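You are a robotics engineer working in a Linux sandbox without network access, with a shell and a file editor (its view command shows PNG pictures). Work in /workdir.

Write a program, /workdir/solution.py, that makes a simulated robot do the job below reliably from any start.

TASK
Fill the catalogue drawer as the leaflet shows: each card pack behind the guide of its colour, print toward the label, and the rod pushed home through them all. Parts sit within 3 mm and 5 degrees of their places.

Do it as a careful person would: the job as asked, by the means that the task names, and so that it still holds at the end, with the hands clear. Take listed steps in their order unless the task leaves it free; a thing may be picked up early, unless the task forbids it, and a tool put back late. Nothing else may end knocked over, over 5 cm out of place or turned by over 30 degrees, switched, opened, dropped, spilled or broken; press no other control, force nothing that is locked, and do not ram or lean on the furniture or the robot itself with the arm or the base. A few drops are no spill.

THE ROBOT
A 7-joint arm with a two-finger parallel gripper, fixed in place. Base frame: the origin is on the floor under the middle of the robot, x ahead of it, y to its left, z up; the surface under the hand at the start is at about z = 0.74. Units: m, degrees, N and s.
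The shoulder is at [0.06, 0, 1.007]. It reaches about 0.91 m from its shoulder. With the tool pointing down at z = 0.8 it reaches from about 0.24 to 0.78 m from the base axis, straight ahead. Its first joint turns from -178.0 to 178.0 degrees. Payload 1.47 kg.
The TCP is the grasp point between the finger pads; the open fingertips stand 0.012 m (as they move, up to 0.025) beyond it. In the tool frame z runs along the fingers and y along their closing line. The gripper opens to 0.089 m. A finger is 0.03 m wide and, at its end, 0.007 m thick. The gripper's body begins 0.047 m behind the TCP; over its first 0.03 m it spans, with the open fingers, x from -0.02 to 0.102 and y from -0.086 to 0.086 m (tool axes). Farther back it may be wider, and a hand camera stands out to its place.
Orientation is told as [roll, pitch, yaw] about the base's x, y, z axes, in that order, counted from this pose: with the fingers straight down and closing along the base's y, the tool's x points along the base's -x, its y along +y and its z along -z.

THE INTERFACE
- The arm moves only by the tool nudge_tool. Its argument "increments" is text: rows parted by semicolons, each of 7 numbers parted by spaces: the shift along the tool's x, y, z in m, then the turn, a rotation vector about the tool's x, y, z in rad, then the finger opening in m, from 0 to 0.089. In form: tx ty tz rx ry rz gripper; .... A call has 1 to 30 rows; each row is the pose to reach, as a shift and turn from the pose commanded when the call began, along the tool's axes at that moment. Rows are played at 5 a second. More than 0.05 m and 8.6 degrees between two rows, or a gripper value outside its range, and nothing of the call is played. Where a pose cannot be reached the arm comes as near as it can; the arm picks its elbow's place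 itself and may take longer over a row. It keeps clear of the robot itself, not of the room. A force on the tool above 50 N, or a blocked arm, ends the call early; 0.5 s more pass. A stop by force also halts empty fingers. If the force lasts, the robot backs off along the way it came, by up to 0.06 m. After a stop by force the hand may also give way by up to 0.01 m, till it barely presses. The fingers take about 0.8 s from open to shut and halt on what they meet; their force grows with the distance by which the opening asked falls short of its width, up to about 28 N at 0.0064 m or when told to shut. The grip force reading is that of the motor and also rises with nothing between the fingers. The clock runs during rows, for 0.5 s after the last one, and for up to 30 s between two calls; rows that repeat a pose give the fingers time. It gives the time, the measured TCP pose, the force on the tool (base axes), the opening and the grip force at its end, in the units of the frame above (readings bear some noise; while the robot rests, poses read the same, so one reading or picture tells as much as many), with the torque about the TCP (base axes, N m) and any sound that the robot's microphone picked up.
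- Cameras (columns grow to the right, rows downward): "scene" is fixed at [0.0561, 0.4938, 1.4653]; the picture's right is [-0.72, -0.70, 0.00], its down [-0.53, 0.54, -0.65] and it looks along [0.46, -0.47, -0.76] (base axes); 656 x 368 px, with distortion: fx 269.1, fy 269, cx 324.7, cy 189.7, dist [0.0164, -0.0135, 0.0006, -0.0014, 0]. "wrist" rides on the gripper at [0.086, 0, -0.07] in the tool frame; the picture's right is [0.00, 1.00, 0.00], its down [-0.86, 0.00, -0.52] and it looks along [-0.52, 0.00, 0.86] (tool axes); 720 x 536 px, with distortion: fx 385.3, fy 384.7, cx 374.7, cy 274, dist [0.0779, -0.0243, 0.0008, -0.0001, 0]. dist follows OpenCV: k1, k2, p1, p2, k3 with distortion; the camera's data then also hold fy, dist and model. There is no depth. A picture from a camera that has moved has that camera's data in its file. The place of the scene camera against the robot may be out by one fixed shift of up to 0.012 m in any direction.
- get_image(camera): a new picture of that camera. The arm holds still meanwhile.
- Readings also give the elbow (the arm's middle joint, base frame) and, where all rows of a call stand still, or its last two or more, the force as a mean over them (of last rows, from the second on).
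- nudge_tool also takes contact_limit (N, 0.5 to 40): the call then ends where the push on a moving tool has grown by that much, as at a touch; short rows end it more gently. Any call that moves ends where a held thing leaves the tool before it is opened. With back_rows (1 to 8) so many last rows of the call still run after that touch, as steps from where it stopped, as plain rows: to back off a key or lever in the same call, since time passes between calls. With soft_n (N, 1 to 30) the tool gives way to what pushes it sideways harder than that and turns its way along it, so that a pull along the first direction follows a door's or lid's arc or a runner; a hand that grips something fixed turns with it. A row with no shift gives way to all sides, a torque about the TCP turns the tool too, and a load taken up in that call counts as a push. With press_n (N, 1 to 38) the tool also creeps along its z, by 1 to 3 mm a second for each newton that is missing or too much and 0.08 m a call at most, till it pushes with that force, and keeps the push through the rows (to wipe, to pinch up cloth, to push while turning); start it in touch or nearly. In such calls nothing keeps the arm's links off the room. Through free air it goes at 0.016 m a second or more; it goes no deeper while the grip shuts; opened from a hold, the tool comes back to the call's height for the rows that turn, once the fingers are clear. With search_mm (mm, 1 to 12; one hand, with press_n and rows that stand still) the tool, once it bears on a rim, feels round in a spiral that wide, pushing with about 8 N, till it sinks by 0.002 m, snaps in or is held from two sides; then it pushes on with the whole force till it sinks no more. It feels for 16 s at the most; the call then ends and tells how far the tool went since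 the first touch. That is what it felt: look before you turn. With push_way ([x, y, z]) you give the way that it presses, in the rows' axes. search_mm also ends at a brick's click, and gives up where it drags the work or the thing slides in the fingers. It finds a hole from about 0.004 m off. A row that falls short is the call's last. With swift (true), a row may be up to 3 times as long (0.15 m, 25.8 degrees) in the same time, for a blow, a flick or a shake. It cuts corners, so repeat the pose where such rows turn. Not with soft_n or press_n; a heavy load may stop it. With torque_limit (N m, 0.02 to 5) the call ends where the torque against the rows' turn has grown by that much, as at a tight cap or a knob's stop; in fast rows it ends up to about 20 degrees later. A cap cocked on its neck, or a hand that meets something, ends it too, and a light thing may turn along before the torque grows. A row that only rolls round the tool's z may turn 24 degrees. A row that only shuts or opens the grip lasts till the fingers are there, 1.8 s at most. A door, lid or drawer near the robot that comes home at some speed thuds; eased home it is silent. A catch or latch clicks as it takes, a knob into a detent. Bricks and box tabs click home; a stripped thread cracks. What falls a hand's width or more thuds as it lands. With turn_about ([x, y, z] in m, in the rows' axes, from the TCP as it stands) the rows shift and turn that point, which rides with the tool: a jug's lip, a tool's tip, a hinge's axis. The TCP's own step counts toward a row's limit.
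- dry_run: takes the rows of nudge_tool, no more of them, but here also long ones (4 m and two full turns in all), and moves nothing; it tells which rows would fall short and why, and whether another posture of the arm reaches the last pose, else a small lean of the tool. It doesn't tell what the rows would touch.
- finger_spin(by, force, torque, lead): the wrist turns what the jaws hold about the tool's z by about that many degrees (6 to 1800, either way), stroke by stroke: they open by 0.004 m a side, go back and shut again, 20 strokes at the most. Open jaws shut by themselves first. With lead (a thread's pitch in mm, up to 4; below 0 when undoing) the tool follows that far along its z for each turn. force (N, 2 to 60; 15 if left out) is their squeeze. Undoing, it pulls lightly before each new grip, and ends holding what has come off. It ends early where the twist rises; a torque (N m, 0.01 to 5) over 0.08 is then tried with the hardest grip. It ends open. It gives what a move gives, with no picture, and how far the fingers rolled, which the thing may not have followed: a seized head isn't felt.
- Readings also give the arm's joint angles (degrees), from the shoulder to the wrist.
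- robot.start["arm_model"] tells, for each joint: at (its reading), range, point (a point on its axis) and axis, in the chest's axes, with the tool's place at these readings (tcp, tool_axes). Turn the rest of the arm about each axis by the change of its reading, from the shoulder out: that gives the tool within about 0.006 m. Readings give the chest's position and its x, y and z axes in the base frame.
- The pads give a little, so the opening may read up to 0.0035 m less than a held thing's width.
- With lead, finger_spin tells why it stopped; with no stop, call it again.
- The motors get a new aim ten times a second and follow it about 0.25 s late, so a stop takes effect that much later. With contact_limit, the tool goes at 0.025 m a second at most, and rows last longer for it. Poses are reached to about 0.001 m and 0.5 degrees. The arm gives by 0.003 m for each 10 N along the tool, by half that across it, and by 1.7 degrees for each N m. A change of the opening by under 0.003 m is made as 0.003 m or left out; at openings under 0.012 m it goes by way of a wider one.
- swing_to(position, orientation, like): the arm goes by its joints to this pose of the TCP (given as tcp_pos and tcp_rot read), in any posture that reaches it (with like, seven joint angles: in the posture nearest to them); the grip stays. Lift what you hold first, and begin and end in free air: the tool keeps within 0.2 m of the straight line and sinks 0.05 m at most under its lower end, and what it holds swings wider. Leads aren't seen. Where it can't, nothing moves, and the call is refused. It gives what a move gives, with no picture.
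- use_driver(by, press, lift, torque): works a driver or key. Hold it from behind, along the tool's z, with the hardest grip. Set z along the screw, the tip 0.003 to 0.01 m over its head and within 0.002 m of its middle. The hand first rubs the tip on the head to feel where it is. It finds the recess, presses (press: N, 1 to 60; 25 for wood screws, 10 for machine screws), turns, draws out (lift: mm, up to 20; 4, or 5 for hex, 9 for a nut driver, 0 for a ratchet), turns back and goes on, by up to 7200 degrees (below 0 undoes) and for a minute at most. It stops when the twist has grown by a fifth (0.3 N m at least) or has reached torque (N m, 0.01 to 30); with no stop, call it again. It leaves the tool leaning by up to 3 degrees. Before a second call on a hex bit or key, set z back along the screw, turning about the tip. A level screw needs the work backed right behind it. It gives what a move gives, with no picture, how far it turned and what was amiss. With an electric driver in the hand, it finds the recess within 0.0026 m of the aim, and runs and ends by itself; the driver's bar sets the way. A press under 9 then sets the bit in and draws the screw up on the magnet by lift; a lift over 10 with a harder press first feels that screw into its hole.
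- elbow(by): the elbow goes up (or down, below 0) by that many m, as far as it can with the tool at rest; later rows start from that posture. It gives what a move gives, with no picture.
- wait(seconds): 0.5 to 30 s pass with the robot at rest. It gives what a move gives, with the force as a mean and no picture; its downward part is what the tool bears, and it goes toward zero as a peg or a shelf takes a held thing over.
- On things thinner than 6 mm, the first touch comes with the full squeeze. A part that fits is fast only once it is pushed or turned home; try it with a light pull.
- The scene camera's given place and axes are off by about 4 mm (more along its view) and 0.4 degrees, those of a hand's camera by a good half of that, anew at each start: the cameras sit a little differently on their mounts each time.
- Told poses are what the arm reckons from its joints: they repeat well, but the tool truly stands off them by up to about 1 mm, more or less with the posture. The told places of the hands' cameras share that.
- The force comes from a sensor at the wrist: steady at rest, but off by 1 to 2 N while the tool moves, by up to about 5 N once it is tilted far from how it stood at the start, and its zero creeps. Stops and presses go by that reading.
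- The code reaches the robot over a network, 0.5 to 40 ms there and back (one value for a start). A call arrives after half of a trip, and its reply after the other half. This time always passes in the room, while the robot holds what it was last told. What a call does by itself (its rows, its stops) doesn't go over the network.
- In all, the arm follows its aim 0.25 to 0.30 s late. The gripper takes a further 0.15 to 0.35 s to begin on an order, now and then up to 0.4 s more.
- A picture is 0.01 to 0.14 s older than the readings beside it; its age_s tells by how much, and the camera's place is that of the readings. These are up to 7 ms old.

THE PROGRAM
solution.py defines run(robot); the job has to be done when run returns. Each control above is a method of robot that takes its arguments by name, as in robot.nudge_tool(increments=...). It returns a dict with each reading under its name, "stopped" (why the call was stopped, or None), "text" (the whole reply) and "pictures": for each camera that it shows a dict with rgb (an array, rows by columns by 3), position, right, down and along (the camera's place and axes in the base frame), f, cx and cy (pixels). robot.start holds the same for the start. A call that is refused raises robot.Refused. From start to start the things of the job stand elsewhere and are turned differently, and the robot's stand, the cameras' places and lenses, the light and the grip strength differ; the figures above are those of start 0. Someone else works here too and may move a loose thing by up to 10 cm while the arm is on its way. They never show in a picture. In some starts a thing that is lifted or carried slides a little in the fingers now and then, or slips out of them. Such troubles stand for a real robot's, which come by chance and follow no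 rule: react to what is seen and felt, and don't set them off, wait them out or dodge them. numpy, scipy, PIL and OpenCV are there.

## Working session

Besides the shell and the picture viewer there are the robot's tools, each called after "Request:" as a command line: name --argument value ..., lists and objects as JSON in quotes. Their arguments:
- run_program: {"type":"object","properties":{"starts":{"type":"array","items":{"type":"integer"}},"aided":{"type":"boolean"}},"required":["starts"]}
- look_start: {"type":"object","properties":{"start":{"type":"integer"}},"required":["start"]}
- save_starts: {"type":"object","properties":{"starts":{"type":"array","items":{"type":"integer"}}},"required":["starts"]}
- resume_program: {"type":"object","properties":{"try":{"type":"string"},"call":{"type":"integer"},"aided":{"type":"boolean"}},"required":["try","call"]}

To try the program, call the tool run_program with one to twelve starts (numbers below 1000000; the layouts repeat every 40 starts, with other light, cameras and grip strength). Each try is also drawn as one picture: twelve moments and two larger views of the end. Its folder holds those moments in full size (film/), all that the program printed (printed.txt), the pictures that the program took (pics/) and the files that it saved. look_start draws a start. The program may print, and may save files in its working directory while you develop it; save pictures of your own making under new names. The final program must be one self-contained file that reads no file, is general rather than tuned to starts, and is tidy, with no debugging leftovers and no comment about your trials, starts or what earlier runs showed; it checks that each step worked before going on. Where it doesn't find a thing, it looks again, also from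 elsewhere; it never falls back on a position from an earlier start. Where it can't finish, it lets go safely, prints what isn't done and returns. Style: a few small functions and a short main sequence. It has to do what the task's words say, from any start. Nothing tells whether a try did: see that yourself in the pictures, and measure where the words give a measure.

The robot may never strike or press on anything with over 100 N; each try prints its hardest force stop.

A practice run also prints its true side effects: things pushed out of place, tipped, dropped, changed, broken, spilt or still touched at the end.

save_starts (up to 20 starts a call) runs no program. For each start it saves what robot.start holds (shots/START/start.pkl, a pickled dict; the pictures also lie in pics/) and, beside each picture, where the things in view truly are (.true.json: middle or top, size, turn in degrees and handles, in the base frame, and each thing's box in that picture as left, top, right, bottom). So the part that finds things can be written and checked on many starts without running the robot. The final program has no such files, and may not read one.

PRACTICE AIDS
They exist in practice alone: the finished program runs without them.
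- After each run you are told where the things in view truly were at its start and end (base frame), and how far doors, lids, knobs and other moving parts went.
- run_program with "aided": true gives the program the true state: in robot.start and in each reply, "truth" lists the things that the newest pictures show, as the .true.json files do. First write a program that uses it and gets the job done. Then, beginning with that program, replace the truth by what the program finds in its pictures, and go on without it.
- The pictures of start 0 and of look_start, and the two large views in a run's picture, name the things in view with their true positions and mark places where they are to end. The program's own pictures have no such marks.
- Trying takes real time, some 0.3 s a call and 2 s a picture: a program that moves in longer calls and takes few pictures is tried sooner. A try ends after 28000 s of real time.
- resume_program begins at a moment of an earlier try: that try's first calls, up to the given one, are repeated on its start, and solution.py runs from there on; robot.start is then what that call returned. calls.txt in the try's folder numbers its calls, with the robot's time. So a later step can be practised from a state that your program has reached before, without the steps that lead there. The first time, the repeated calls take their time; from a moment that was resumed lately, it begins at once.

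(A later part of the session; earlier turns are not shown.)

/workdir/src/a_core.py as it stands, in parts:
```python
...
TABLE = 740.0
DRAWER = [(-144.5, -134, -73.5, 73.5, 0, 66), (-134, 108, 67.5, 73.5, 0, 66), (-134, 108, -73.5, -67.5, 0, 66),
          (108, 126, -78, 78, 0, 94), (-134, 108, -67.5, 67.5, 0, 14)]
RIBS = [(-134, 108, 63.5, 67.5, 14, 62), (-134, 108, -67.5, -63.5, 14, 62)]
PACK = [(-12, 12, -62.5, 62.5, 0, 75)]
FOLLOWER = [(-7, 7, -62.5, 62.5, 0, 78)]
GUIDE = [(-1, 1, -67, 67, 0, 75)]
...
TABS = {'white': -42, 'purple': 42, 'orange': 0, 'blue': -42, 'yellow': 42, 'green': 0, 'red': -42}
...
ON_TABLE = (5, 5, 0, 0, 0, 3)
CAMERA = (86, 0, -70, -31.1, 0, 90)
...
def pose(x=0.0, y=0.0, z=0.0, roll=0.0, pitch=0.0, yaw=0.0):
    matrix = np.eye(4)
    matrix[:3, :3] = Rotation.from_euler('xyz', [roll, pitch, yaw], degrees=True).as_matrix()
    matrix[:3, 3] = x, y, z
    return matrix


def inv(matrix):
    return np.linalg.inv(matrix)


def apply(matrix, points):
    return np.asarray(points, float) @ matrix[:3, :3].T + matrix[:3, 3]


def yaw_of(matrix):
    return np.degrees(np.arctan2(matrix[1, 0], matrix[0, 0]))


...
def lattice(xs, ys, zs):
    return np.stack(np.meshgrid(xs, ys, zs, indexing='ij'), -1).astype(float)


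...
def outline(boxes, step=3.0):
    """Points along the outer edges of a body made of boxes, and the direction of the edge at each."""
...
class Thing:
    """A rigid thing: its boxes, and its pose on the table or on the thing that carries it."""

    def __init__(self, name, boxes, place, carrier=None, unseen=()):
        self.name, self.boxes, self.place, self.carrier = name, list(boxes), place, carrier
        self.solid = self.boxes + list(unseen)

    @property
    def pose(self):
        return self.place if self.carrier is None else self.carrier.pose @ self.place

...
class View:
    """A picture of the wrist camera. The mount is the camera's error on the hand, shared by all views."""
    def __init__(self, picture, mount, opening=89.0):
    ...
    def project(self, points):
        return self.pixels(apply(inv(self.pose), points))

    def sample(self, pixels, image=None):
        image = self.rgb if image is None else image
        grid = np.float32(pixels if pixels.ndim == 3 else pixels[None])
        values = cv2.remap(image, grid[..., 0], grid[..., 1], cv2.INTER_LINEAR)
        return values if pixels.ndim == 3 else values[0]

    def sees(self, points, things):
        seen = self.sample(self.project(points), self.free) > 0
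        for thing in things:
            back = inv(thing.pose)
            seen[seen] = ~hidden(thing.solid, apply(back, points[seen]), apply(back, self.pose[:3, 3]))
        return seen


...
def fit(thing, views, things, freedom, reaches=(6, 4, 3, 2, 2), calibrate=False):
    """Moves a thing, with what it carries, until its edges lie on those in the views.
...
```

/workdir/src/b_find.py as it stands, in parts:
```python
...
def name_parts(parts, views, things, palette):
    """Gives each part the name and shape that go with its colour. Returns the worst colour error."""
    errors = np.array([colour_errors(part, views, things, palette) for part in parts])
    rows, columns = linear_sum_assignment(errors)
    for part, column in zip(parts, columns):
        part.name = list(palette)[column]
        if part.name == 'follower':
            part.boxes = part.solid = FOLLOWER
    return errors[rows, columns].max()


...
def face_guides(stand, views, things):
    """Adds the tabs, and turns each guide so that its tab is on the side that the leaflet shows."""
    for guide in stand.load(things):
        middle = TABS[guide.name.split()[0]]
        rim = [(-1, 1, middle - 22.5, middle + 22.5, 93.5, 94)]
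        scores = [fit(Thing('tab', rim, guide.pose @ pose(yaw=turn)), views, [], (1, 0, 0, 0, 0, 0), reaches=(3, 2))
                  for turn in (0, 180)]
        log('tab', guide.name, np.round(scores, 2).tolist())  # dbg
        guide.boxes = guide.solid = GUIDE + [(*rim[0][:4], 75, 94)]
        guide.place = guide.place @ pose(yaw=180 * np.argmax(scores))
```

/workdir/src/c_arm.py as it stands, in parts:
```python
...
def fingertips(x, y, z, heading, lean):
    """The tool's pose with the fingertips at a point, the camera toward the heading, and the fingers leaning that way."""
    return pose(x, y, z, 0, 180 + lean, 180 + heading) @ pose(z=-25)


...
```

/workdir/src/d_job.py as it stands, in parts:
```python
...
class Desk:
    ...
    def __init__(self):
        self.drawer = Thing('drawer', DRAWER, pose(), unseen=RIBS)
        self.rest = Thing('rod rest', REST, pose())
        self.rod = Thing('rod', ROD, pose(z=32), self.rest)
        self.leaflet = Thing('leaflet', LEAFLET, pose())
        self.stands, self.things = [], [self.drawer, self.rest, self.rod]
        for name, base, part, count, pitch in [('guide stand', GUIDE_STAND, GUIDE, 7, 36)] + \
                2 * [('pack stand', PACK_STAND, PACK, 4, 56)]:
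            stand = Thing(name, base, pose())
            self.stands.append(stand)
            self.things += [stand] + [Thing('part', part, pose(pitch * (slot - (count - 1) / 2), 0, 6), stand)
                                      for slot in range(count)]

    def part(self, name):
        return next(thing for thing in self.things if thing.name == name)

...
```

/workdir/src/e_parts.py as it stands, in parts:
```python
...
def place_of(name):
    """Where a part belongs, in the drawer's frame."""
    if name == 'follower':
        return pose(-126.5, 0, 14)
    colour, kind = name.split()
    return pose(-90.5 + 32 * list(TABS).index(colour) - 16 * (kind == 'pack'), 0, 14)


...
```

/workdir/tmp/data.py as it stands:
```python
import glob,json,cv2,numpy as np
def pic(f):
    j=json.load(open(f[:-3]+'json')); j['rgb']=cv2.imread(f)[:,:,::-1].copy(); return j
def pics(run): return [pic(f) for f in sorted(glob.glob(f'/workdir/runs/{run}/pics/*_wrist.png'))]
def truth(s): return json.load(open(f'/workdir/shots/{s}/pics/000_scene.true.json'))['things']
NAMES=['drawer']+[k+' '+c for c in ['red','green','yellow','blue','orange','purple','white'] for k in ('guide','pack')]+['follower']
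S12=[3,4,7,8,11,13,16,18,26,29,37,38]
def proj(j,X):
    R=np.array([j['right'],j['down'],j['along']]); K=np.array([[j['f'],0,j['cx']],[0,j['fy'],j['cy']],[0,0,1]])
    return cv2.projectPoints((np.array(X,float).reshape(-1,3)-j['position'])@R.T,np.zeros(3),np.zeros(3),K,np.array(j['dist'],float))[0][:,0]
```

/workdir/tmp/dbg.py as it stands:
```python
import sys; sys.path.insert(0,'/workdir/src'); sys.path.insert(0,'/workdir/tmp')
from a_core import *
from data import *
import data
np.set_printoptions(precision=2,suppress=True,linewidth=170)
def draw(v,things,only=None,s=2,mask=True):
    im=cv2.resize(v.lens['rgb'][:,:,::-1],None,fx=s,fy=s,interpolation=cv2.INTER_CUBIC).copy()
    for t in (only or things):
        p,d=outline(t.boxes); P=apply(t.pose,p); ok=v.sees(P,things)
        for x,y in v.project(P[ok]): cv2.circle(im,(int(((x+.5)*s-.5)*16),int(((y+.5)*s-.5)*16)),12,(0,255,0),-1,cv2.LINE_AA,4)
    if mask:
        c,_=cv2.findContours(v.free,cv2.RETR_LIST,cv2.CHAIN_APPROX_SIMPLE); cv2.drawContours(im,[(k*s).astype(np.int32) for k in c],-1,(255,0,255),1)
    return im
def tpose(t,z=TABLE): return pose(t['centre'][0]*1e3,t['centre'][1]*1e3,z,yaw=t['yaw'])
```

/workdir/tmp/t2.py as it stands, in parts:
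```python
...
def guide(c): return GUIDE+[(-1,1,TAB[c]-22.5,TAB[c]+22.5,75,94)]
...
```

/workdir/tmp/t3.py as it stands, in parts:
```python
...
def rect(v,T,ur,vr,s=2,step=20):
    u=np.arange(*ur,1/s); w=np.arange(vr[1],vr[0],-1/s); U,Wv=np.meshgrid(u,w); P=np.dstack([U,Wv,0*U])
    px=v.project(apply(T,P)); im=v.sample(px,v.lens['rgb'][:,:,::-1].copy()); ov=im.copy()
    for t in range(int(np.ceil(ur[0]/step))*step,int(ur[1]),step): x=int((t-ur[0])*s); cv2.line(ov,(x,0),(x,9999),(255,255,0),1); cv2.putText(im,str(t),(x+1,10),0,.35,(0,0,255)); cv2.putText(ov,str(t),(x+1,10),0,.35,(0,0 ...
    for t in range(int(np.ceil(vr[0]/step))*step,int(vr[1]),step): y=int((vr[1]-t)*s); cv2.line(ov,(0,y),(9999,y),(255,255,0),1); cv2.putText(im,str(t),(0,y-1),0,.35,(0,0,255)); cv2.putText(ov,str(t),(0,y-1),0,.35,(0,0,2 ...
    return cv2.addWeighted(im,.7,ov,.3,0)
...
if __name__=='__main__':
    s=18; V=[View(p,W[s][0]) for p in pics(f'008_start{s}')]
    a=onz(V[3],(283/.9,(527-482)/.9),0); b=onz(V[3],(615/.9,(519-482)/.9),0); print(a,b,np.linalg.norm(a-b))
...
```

View /workdir/tmp/a.png

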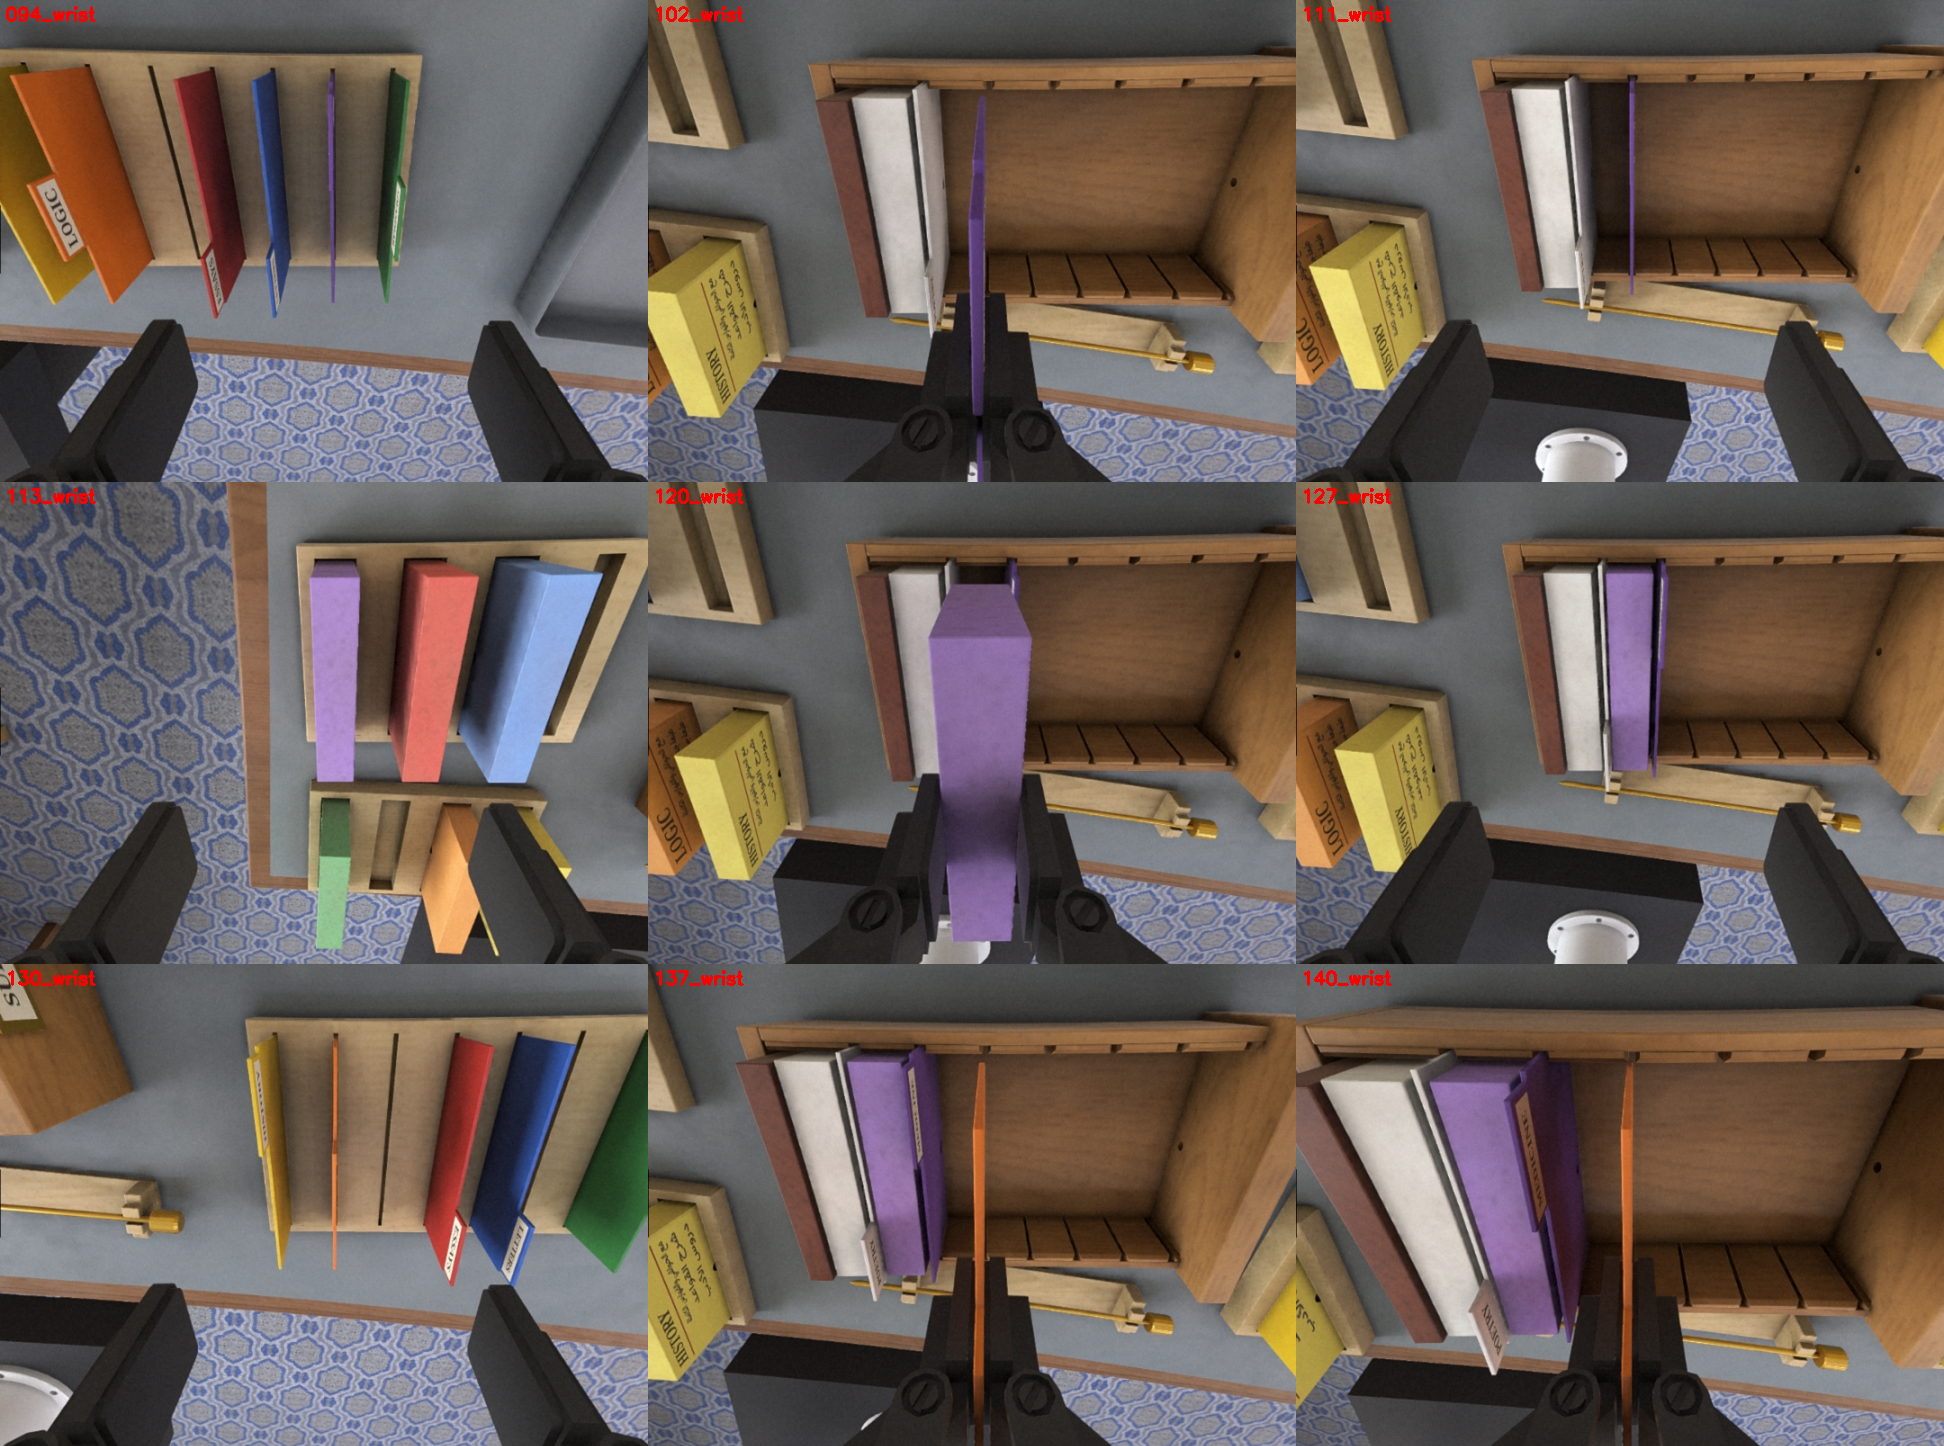

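```bash
cd /workdir/tmp; cat > t7.py <<'EOF'
from dbg import *
from t3 import rect
P=pics('010_start0'); mount=np.zeros(6); V=[View(p,mount) for p in P[:8]]
d=Thing('drawer',DRAWER,pose(497.3,-48.1,TABLE,yaw=-79.3),unseen=RIBS); fit(d,V,[d],ON_TABLE,reaches=(8,6,4,3,2,2),calibrate=True); print(mount)
v=View(P[-1],mount,2); v2=View(P[-2],mount,2)
print(fit(d,[v2],[d],ON_TABLE),d.pose[:3,3],yaw_of(d.pose))
a=rect(v2,d.pose@pose(0,-63.5,0,roll=90),(-40,110),(40,72),s=12,step=5)
b=rect(v2,d.pose@pose(0,0,62),(-40,110),(55,76),s=12,step=5)
print(fit(d,[v],[d],ON_TABLE),d.pose[:3,3],yaw_of(d.pose))
c=rect(v,d.pose@pose(0,-63.5,0,roll=90),(-40,110),(40,72),s=12,step=5)
e=rect(v,d.pose@pose(0,0,62),(-40,110),(55,76),s=12,step=5)
cv2.imwrite('a.png',np.clip(np.vstack([a,b,c,e])*1.5,0,255))
EOF
python t7.py
```

```text
[ 1.46 -1.15  3.39  0.28  0.09  0.1 ]
0.4724291248179222 [495.1  -47.67 740.  ] -79.59235678424746
0.5819224159788151 [495.58 -49.48 740.  ] -79.59389791360016[ WARN:0@1.655] global loadsave.cpp:1063 imwrite_ Unsupported depth image for selected encoder is fallbacked to CV_8U.
```

View /workdir/tmp/a.png

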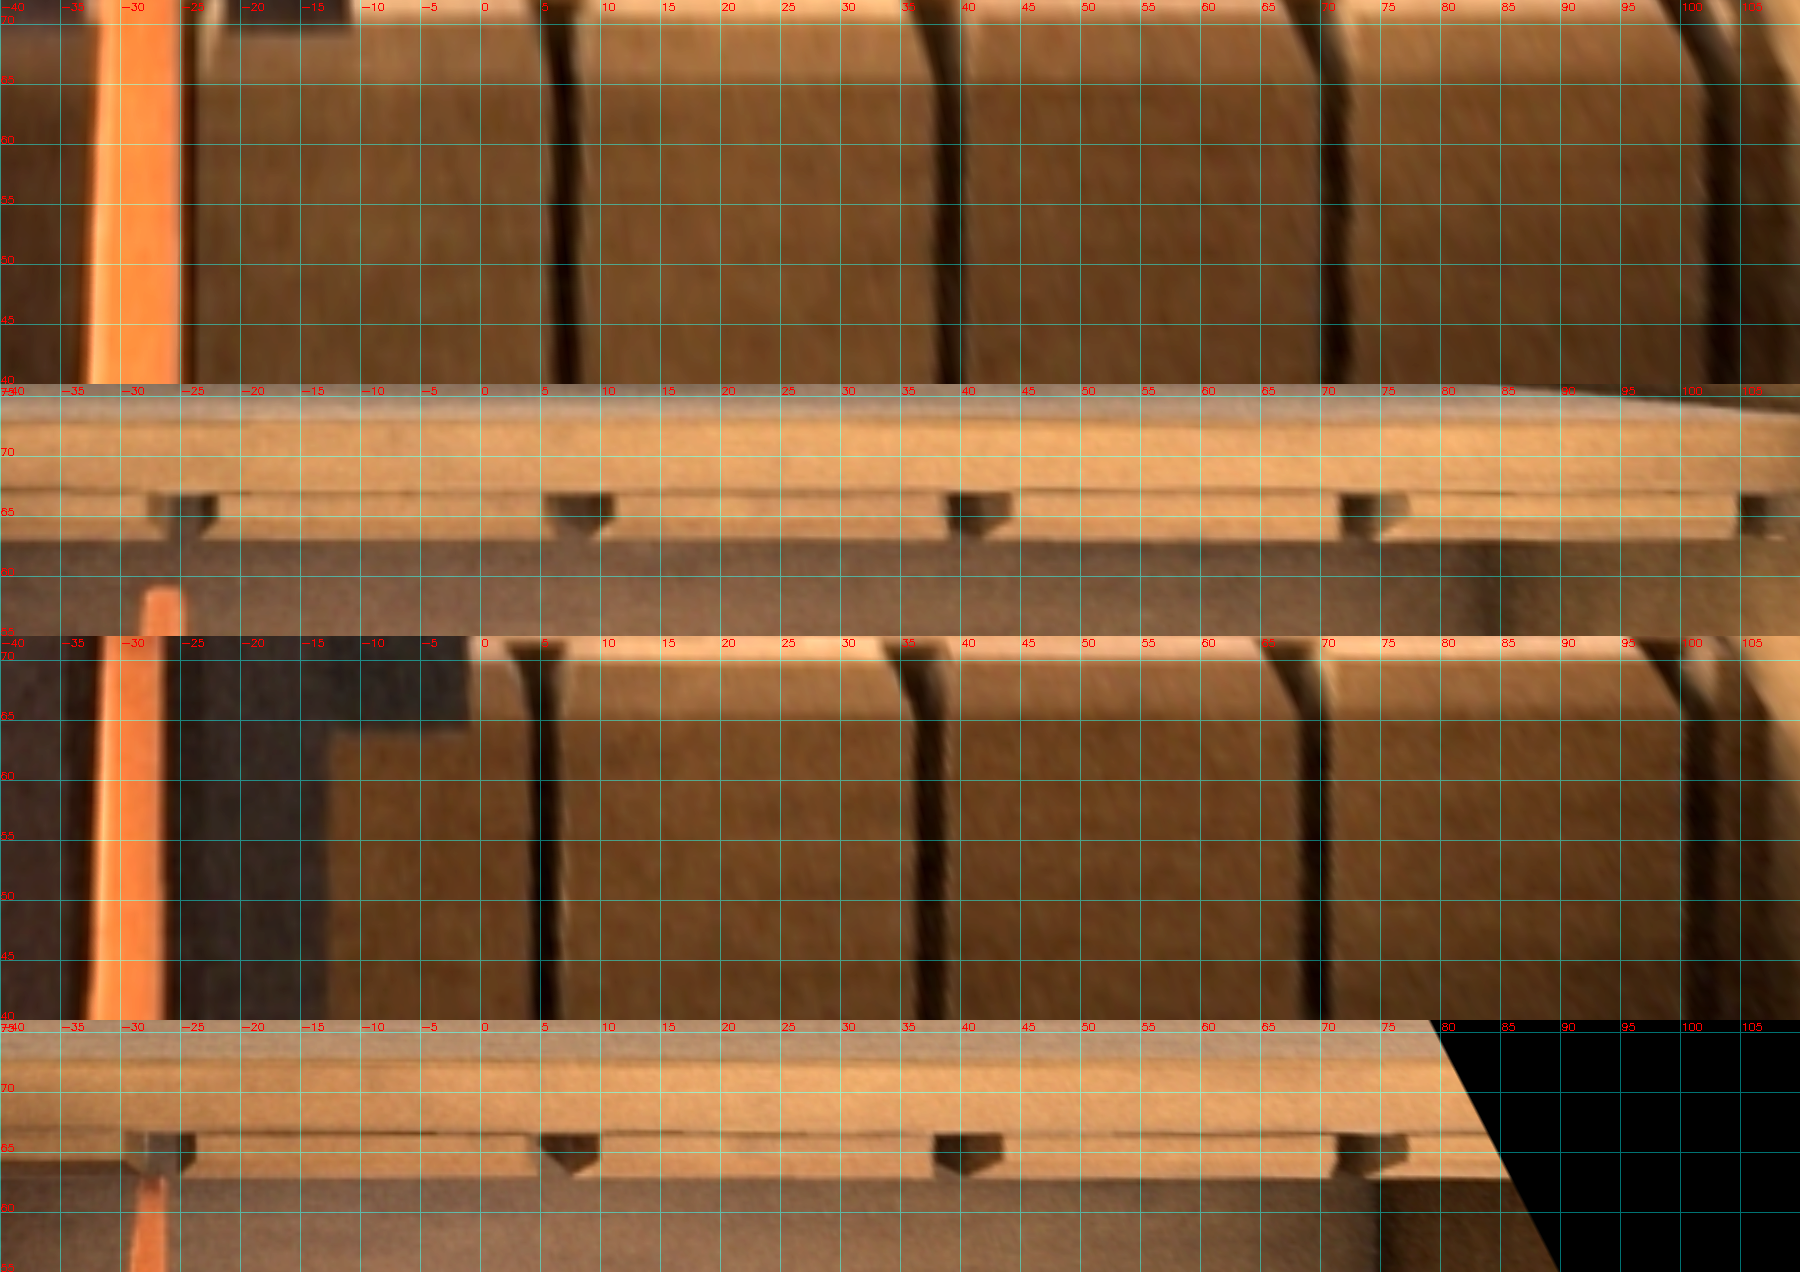

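```bash
cd /workdir; ls runs/010_start0/pics | grep png | tr '\n' ' '; grep -c get_image runs/010_start0/calls.txt; head -8 runs/010_start0/printed.txt; ls runs/010_start0 runs/009_start0
```

```text
000_scene.png 000_wrist.png 001_wrist.png 006_wrist.png 009_wrist.png 011_wrist.png 013_wrist.png 016_wrist.png 018_wrist.png 021_wrist.png 024_wrist.png 026_wrist.png 029_wrist.png 031_wrist.png 034_wrist.png 036_wrist.png 039_wrist.png 047_wrist.png 054_wrist.png 057_wrist.png 065_wrist.png 075_wrist.png 077_wrist.png 084_wrist.png 092_wrist.png 094_wrist.png 102_wrist.png 111_wrist.png 113_wrist.png 120_wrist.png 127_wrist.png 130_wrist.png 137_wrist.png 140_wrist.png 32
drawer 0.9 [497.3 -48.1] -79.3 [ 1.4 -3.5  3.4  0.3  0.  -0.2]
guide stand 0.8 [ 442.9 -402.9] 96.7 [ 1.4 -3.5  3.4  0.3  0.  -0.2]
pack stand 0.81 [534.9 295.8] 95.4 [ 1.4 -3.5  3.4  0.3  0.  -0.2]
pack stand 0.95 [333.1 280.1] 92.4 [ 1.4 -3.5  3.4  0.3  0.  -0.2]
rod rest 0.6 [ 355.8 -200.7] -89.2 [ 1.4 -3.5  3.4  0.3  0.  -0.2]
colours 0.1445382677176276 ['rod', 'green guide', 'purple guide', 'blue guide', 'red guide', 'white guide', 'orange guide', 'yellow guide', 'follower', 'blue pack', 'red pack', 'purple pack', 'yellow pack', 'orange pack', 'white pack', 'green pack']
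tab green guide [0.63, 0.63]
tab purple guide [0.33, 0.65]
runs/009_start0:
calls.txt
desk.pkl
film
film.png
pics
printed.txt
solution.py

runs/010_start0:
calls.txt
film
film.png
pics
printed.txt
solution.py
```

```bash
cd /workdir/src; python - <<'EOF'
s=open('a_core.py').read()
s=s.replace("""RIBS = [(-134, 108, 63.5, 67.5, 14, 62), (-134, 108, -67.5, -63.5, 14, 62)]
""","""SLOTS = -90.5 + 32 * np.arange(7)
DRAWER += [(back + 1.5, front - 1.5, y - 2, y + 2, 14, 62) for y in (-65.5, 65.5)
           for back, front in zip([-135.5, *SLOTS], [*SLOTS, 109.5])]
""")
s=s.replace("""    def __init__(self, name, boxes, place, carrier=None, unseen=()):
        self.name, self.boxes, self.place, self.carrier = name, list(boxes), place, carrier
        self.solid = self.boxes + list(unseen)
""","""    def __init__(self, name, boxes, place, carrier=None):
        self.name, self.boxes, self.place, self.carrier = name, boxes, place, carrier
""").replace('thing.solid','thing.boxes')
open('a_core.py','w').write(s)
for f in ('b_find.py','d_job.py','e_parts.py'):
    s=open(f).read().replace(' = part.solid = ',' = ').replace(' = guide.solid = ',' = ').replace('thing.solid','thing.boxes').replace(', unseen=RIBS','')
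    s=s.replace("pose(-90.5 + 32 * list(TABS).index(colour) - 16","pose(SLOTS[list(TABS).index(colour)] - 16")
    open(f,'w').write(s)
EOF
cd ../tmp; cat > t7.py <<'EOF'
from dbg import *
from e_parts import *
from t3 import rect
P=pics('010_start0'); mount=np.zeros(6); V=[View(p,mount) for p in P[:9]]
d=Thing('drawer',DRAWER,pose(497.3,-48.1,TABLE,yaw=-79.3)); print(fit(d,V,[d],ON_TABLE,reaches=(8,6,4,3,2,2),calibrate=True),mount.round(2).tolist(),d.pose[:2,3]); d0=d.pose
def gb(c): return GUIDE+[(-1,1,TABS[c]-22.5,TABS[c]+22.5,75,94)]
th=[d]+[Thing(n,b,place_of(n),d) for n,b in (('follower',FOLLOWER),('white guide',gb('white')),('white pack',PACK),('purple guide',gb('purple')),('purple pack',PACK))]
ims=[]
for p in P[-2:]:
    v=View(p,mount,2); tool=v.told@inv(pose(*CAMERA)); held=inv(fingertips(0,0,47,90,0)); hand=Thing('h',[],tool); g=Thing('g',gb('orange'),held,hand)
    q=fit(d,[v],th+[g],ON_TABLE); print(q,(inv(d0)@d.pose)[:2,3].round(2).tolist(),yaw_of(inv(d0)@d.pose))
    q=fit(g,[v],th+[g],(1,3,1,1,.5,.5),reaches=(12,8,4,3)); m=inv(held)@g.place; print(q,m[:3,3].round(2).tolist(),Rotation.from_matrix(m[:3,:3]).as_euler('xyz',True).round(2).tolist())
    print('corners in drawer',apply(inv(d.pose)@g.pose,[(0,67,0),(0,-67,0)]).round(2).tolist())
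    ims.append(draw(v,th+[g],s=2)[:800])
cv2.imwrite('a.png',np.vstack(ims))
EOF
python t7.py
```

```text
0.6987122881682375 [0.22, -2.0, 2.64, 0.46, 0.17, -0.07] [497.65 -48.18]
0.6414313973837784 [-0.95, -0.51] 0.13307152062070088
0.7347670250896057 [-0.76, 1.84, 0.04] [-0.08, -0.07, -0.09]
corners in drawer [[-26.48, 68.08, 119.97], [-26.91, -65.93, 120.39]]
0.4823560615165291 [-1.61, -0.54] 0.0768991389873609
0.836021505376344 [-0.78, 1.64, 0.04] [-0.06, -0.07, -0.05]
corners in drawer [[-25.66, 64.37, 64.22], [-25.89, -69.27, 74.13]]
```

View /workdir/tmp/a.png

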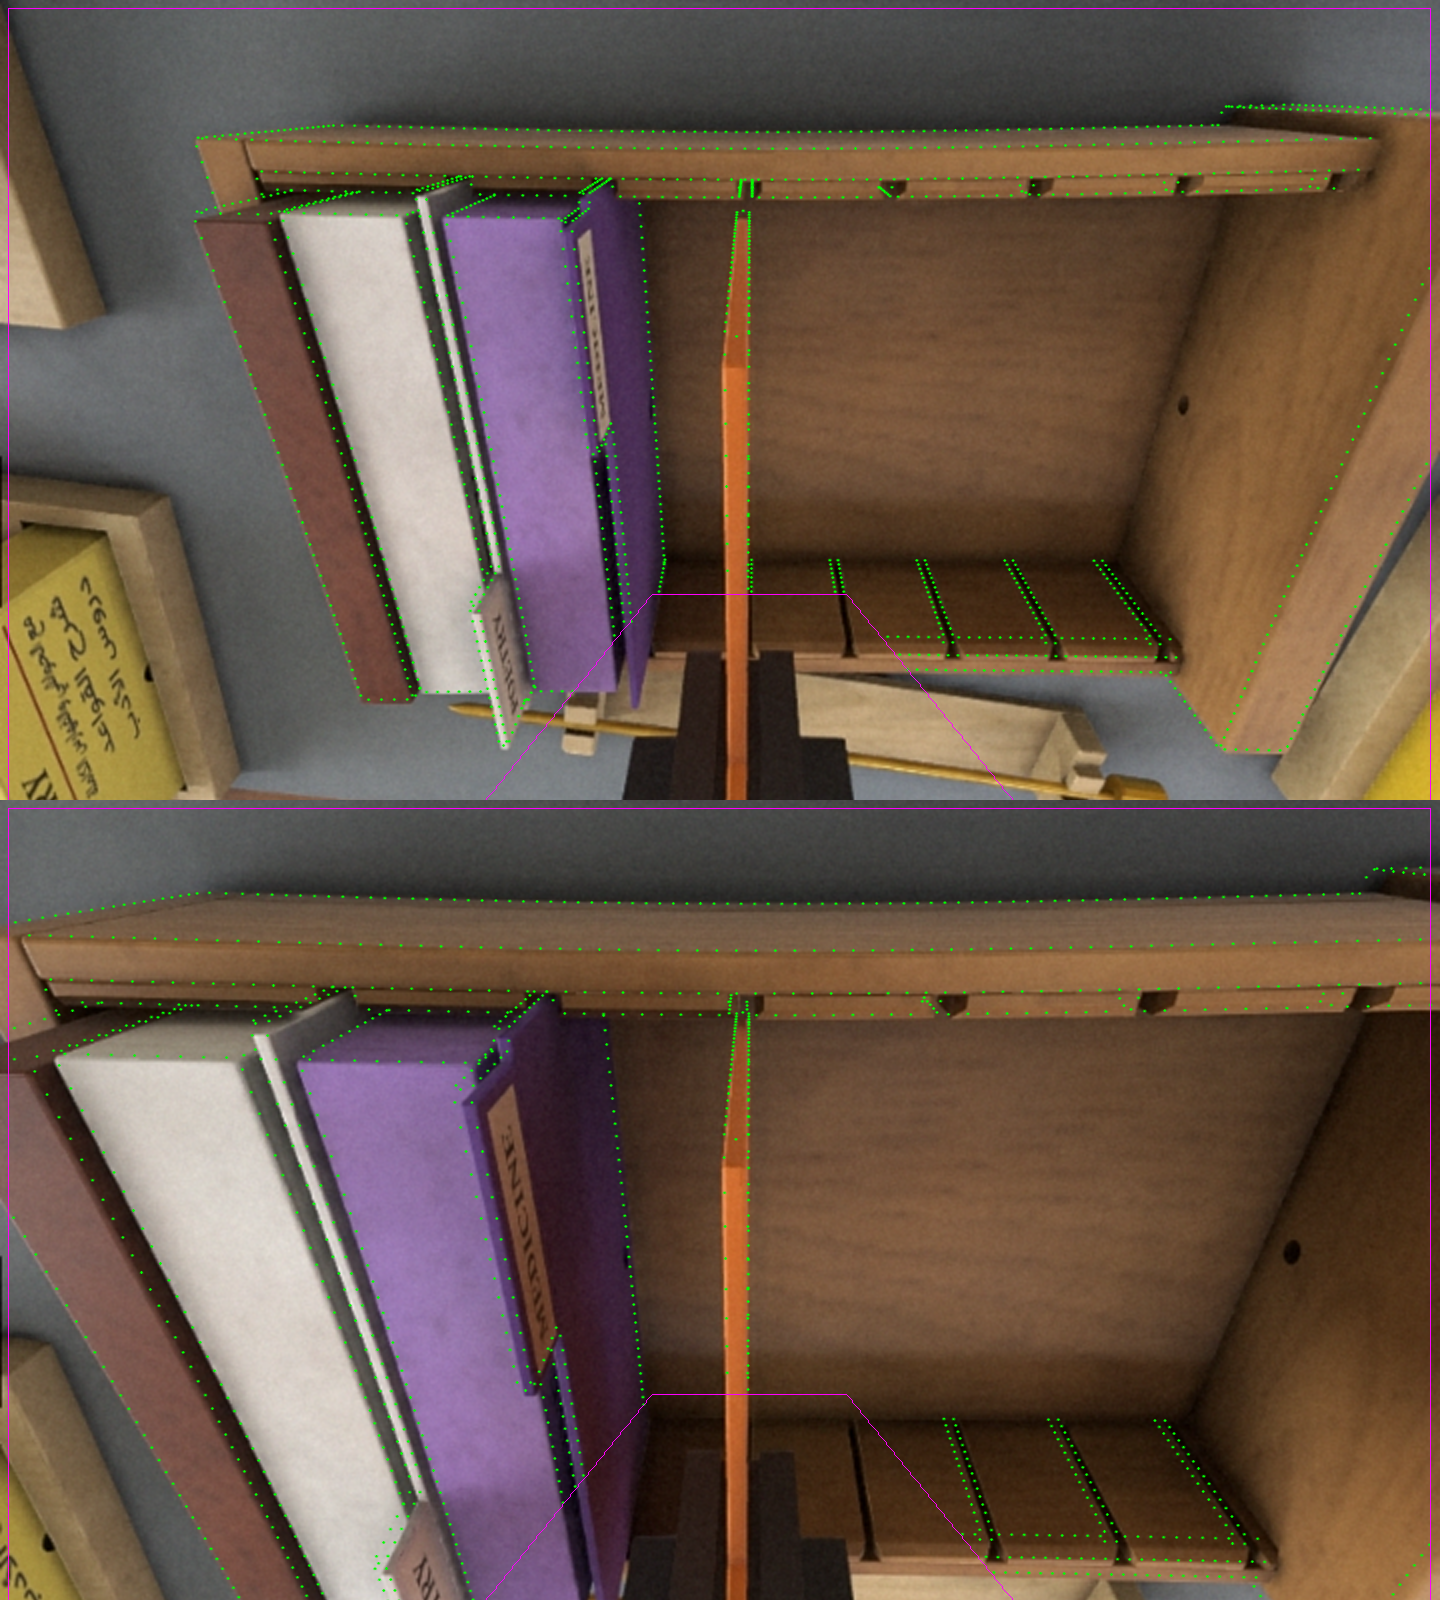

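```bash
cd /workdir/tmp; cat > t8.py <<'EOF'
from dbg import *
from e_parts import *
from t3 import rect
import collections
D5=DRAWER[:5]
class T2(Thing):
    def edges(s,things):
        p,d=outline(D5); return p,d
R=collections.defaultdict(list)
for run,idx in [(f'008_start{s}',range(1,9)) for s in S12]+[('010_start0',range(2,9))]:
    s=int(run.split('start')[1]); P=pics(run); mount=np.zeros(6); V=[View(P[i],mount) for i in idx]
    d=T2('drawer',DRAWER,tpose(truth(s)[0])); fit(d,V,[d],ON_TABLE,reaches=(12,10,8,6,4,3,2,2),calibrate=True)
    for v in V[-3:] if s else V[-2:]:
        fit(d,[v],[d],ON_TABLE); eye=apply(inv(d.pose),v.pose[:3,3])
        for side in (-1,1):
            if -side*(eye[1]-side*63.5)<70: continue
            for k,x in enumerate(SLOTS):
                xs=np.arange(-5,5.01,.1); Pp=apply(d.pose,lattice(x+xs,side*63.5,np.arange(25,58,2))[:,0]); g=v.sample(v.project(Pp)).mean((1,2))
                if not v.sees(apply(d.pose,lattice(x+xs[::10],side*63.3,(25,58)).reshape(-1,3)),[d]).all(): continue
                w=np.maximum(np.linspace(g[:10].mean(),g[-10:].mean(),len(g))-g,0); w=np.maximum(w-w.max()*.3,0); R[k].append(((w*xs).sum()/w.sum(),(x-eye[0])/abs(eye[1]-side*63.5)))
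for k,v in R.items():
    v=np.array(v); c=np.polyfit(v[:,1],v[:,0],1); print(k,len(v),c.round(2).tolist(),np.median(v[:,0]).round(2),(v[:,0]-np.polyval(c,v[:,1])).std().round(2))
print(mount.round(2).tolist())
def gb(c): return GUIDE+[(-1,1,TABS[c]-22.5,TABS[c]+22.5,75,94)]
th=[d]+[Thing(n,b,place_of(n),d) for n,b in (('follower',FOLLOWER),('white guide',gb('white')),('white pack',PACK),('purple guide',gb('purple')),('purple pack',PACK))]
d0=d.pose; ims=[]
for p in P[-2:]:
    v=View(p,mount,2); tool=v.told@inv(pose(*CAMERA)); held=inv(fingertips(0,0,47,90,0)); hand=Thing('h',[],tool); g=Thing('g',gb('orange'),held,hand)
    if p is P[-2]: q=fit(d,[v],th+[g],ON_TABLE); print(q,(inv(d0)@d.pose)[:2,3].round(2).tolist(),yaw_of(inv(d0)@d.pose))
    q=fit(g,[v],th+[g],(1,3,1,1,.5,.5),reaches=(12,8,4,3)); m=inv(held)@g.place; print(q,m[:3,3].round(2).tolist(),Rotation.from_matrix(m[:3,:3]).as_euler('xyz',True).round(2).tolist())
    print('corners in drawer',apply(inv(d.pose)@g.pose,[(0,67,0),(0,-67,0)]).round(2).tolist())
    ims+=[rect(v,d.pose@pose(0,0,66),(-40,110),(57,78),s=12,step=5),rect(v,d.pose@pose(0,-63.5,0,roll=90),(-40,110),(50,72),s=12,step=5)]
cv2.imwrite('a.png',np.clip(np.vstack(ims)*1.5,0,255).astype(np.uint8))
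EOF
python t8.py
```

```text
0 37 [0.23, 0.42] 0.18 0.16
1 37 [0.3, 0.6] 0.39 0.15
2 37 [0.16, 0.5] 0.45 0.19
3 37 [0.24, 0.43] 0.41 0.16
4 37 [0.1, 0.59] 0.64 0.16
5 37 [0.13, 0.52] 0.61 0.24
6 37 [-0.21, 1.35] 1.13 0.25
[1.3, -3.5, 3.43, 0.27, 0.02, -0.21]
0.8791623891126379 [0.14, -0.01] -0.06854512734600557
0.9075091575091575 [-0.12, 1.45, 0.13] [-0.11, 0.06, -0.07]
corners in drawer [[-26.82, 67.49, 120.03], [-27.03, -66.51, 120.52]]
0.9886621315192743 [-0.14, 1.18, 0.19] [0.33, 0.09, -0.02]
corners in drawer [[-26.61, 63.76, 64.85], [-26.73, -69.94, 73.86]]
```

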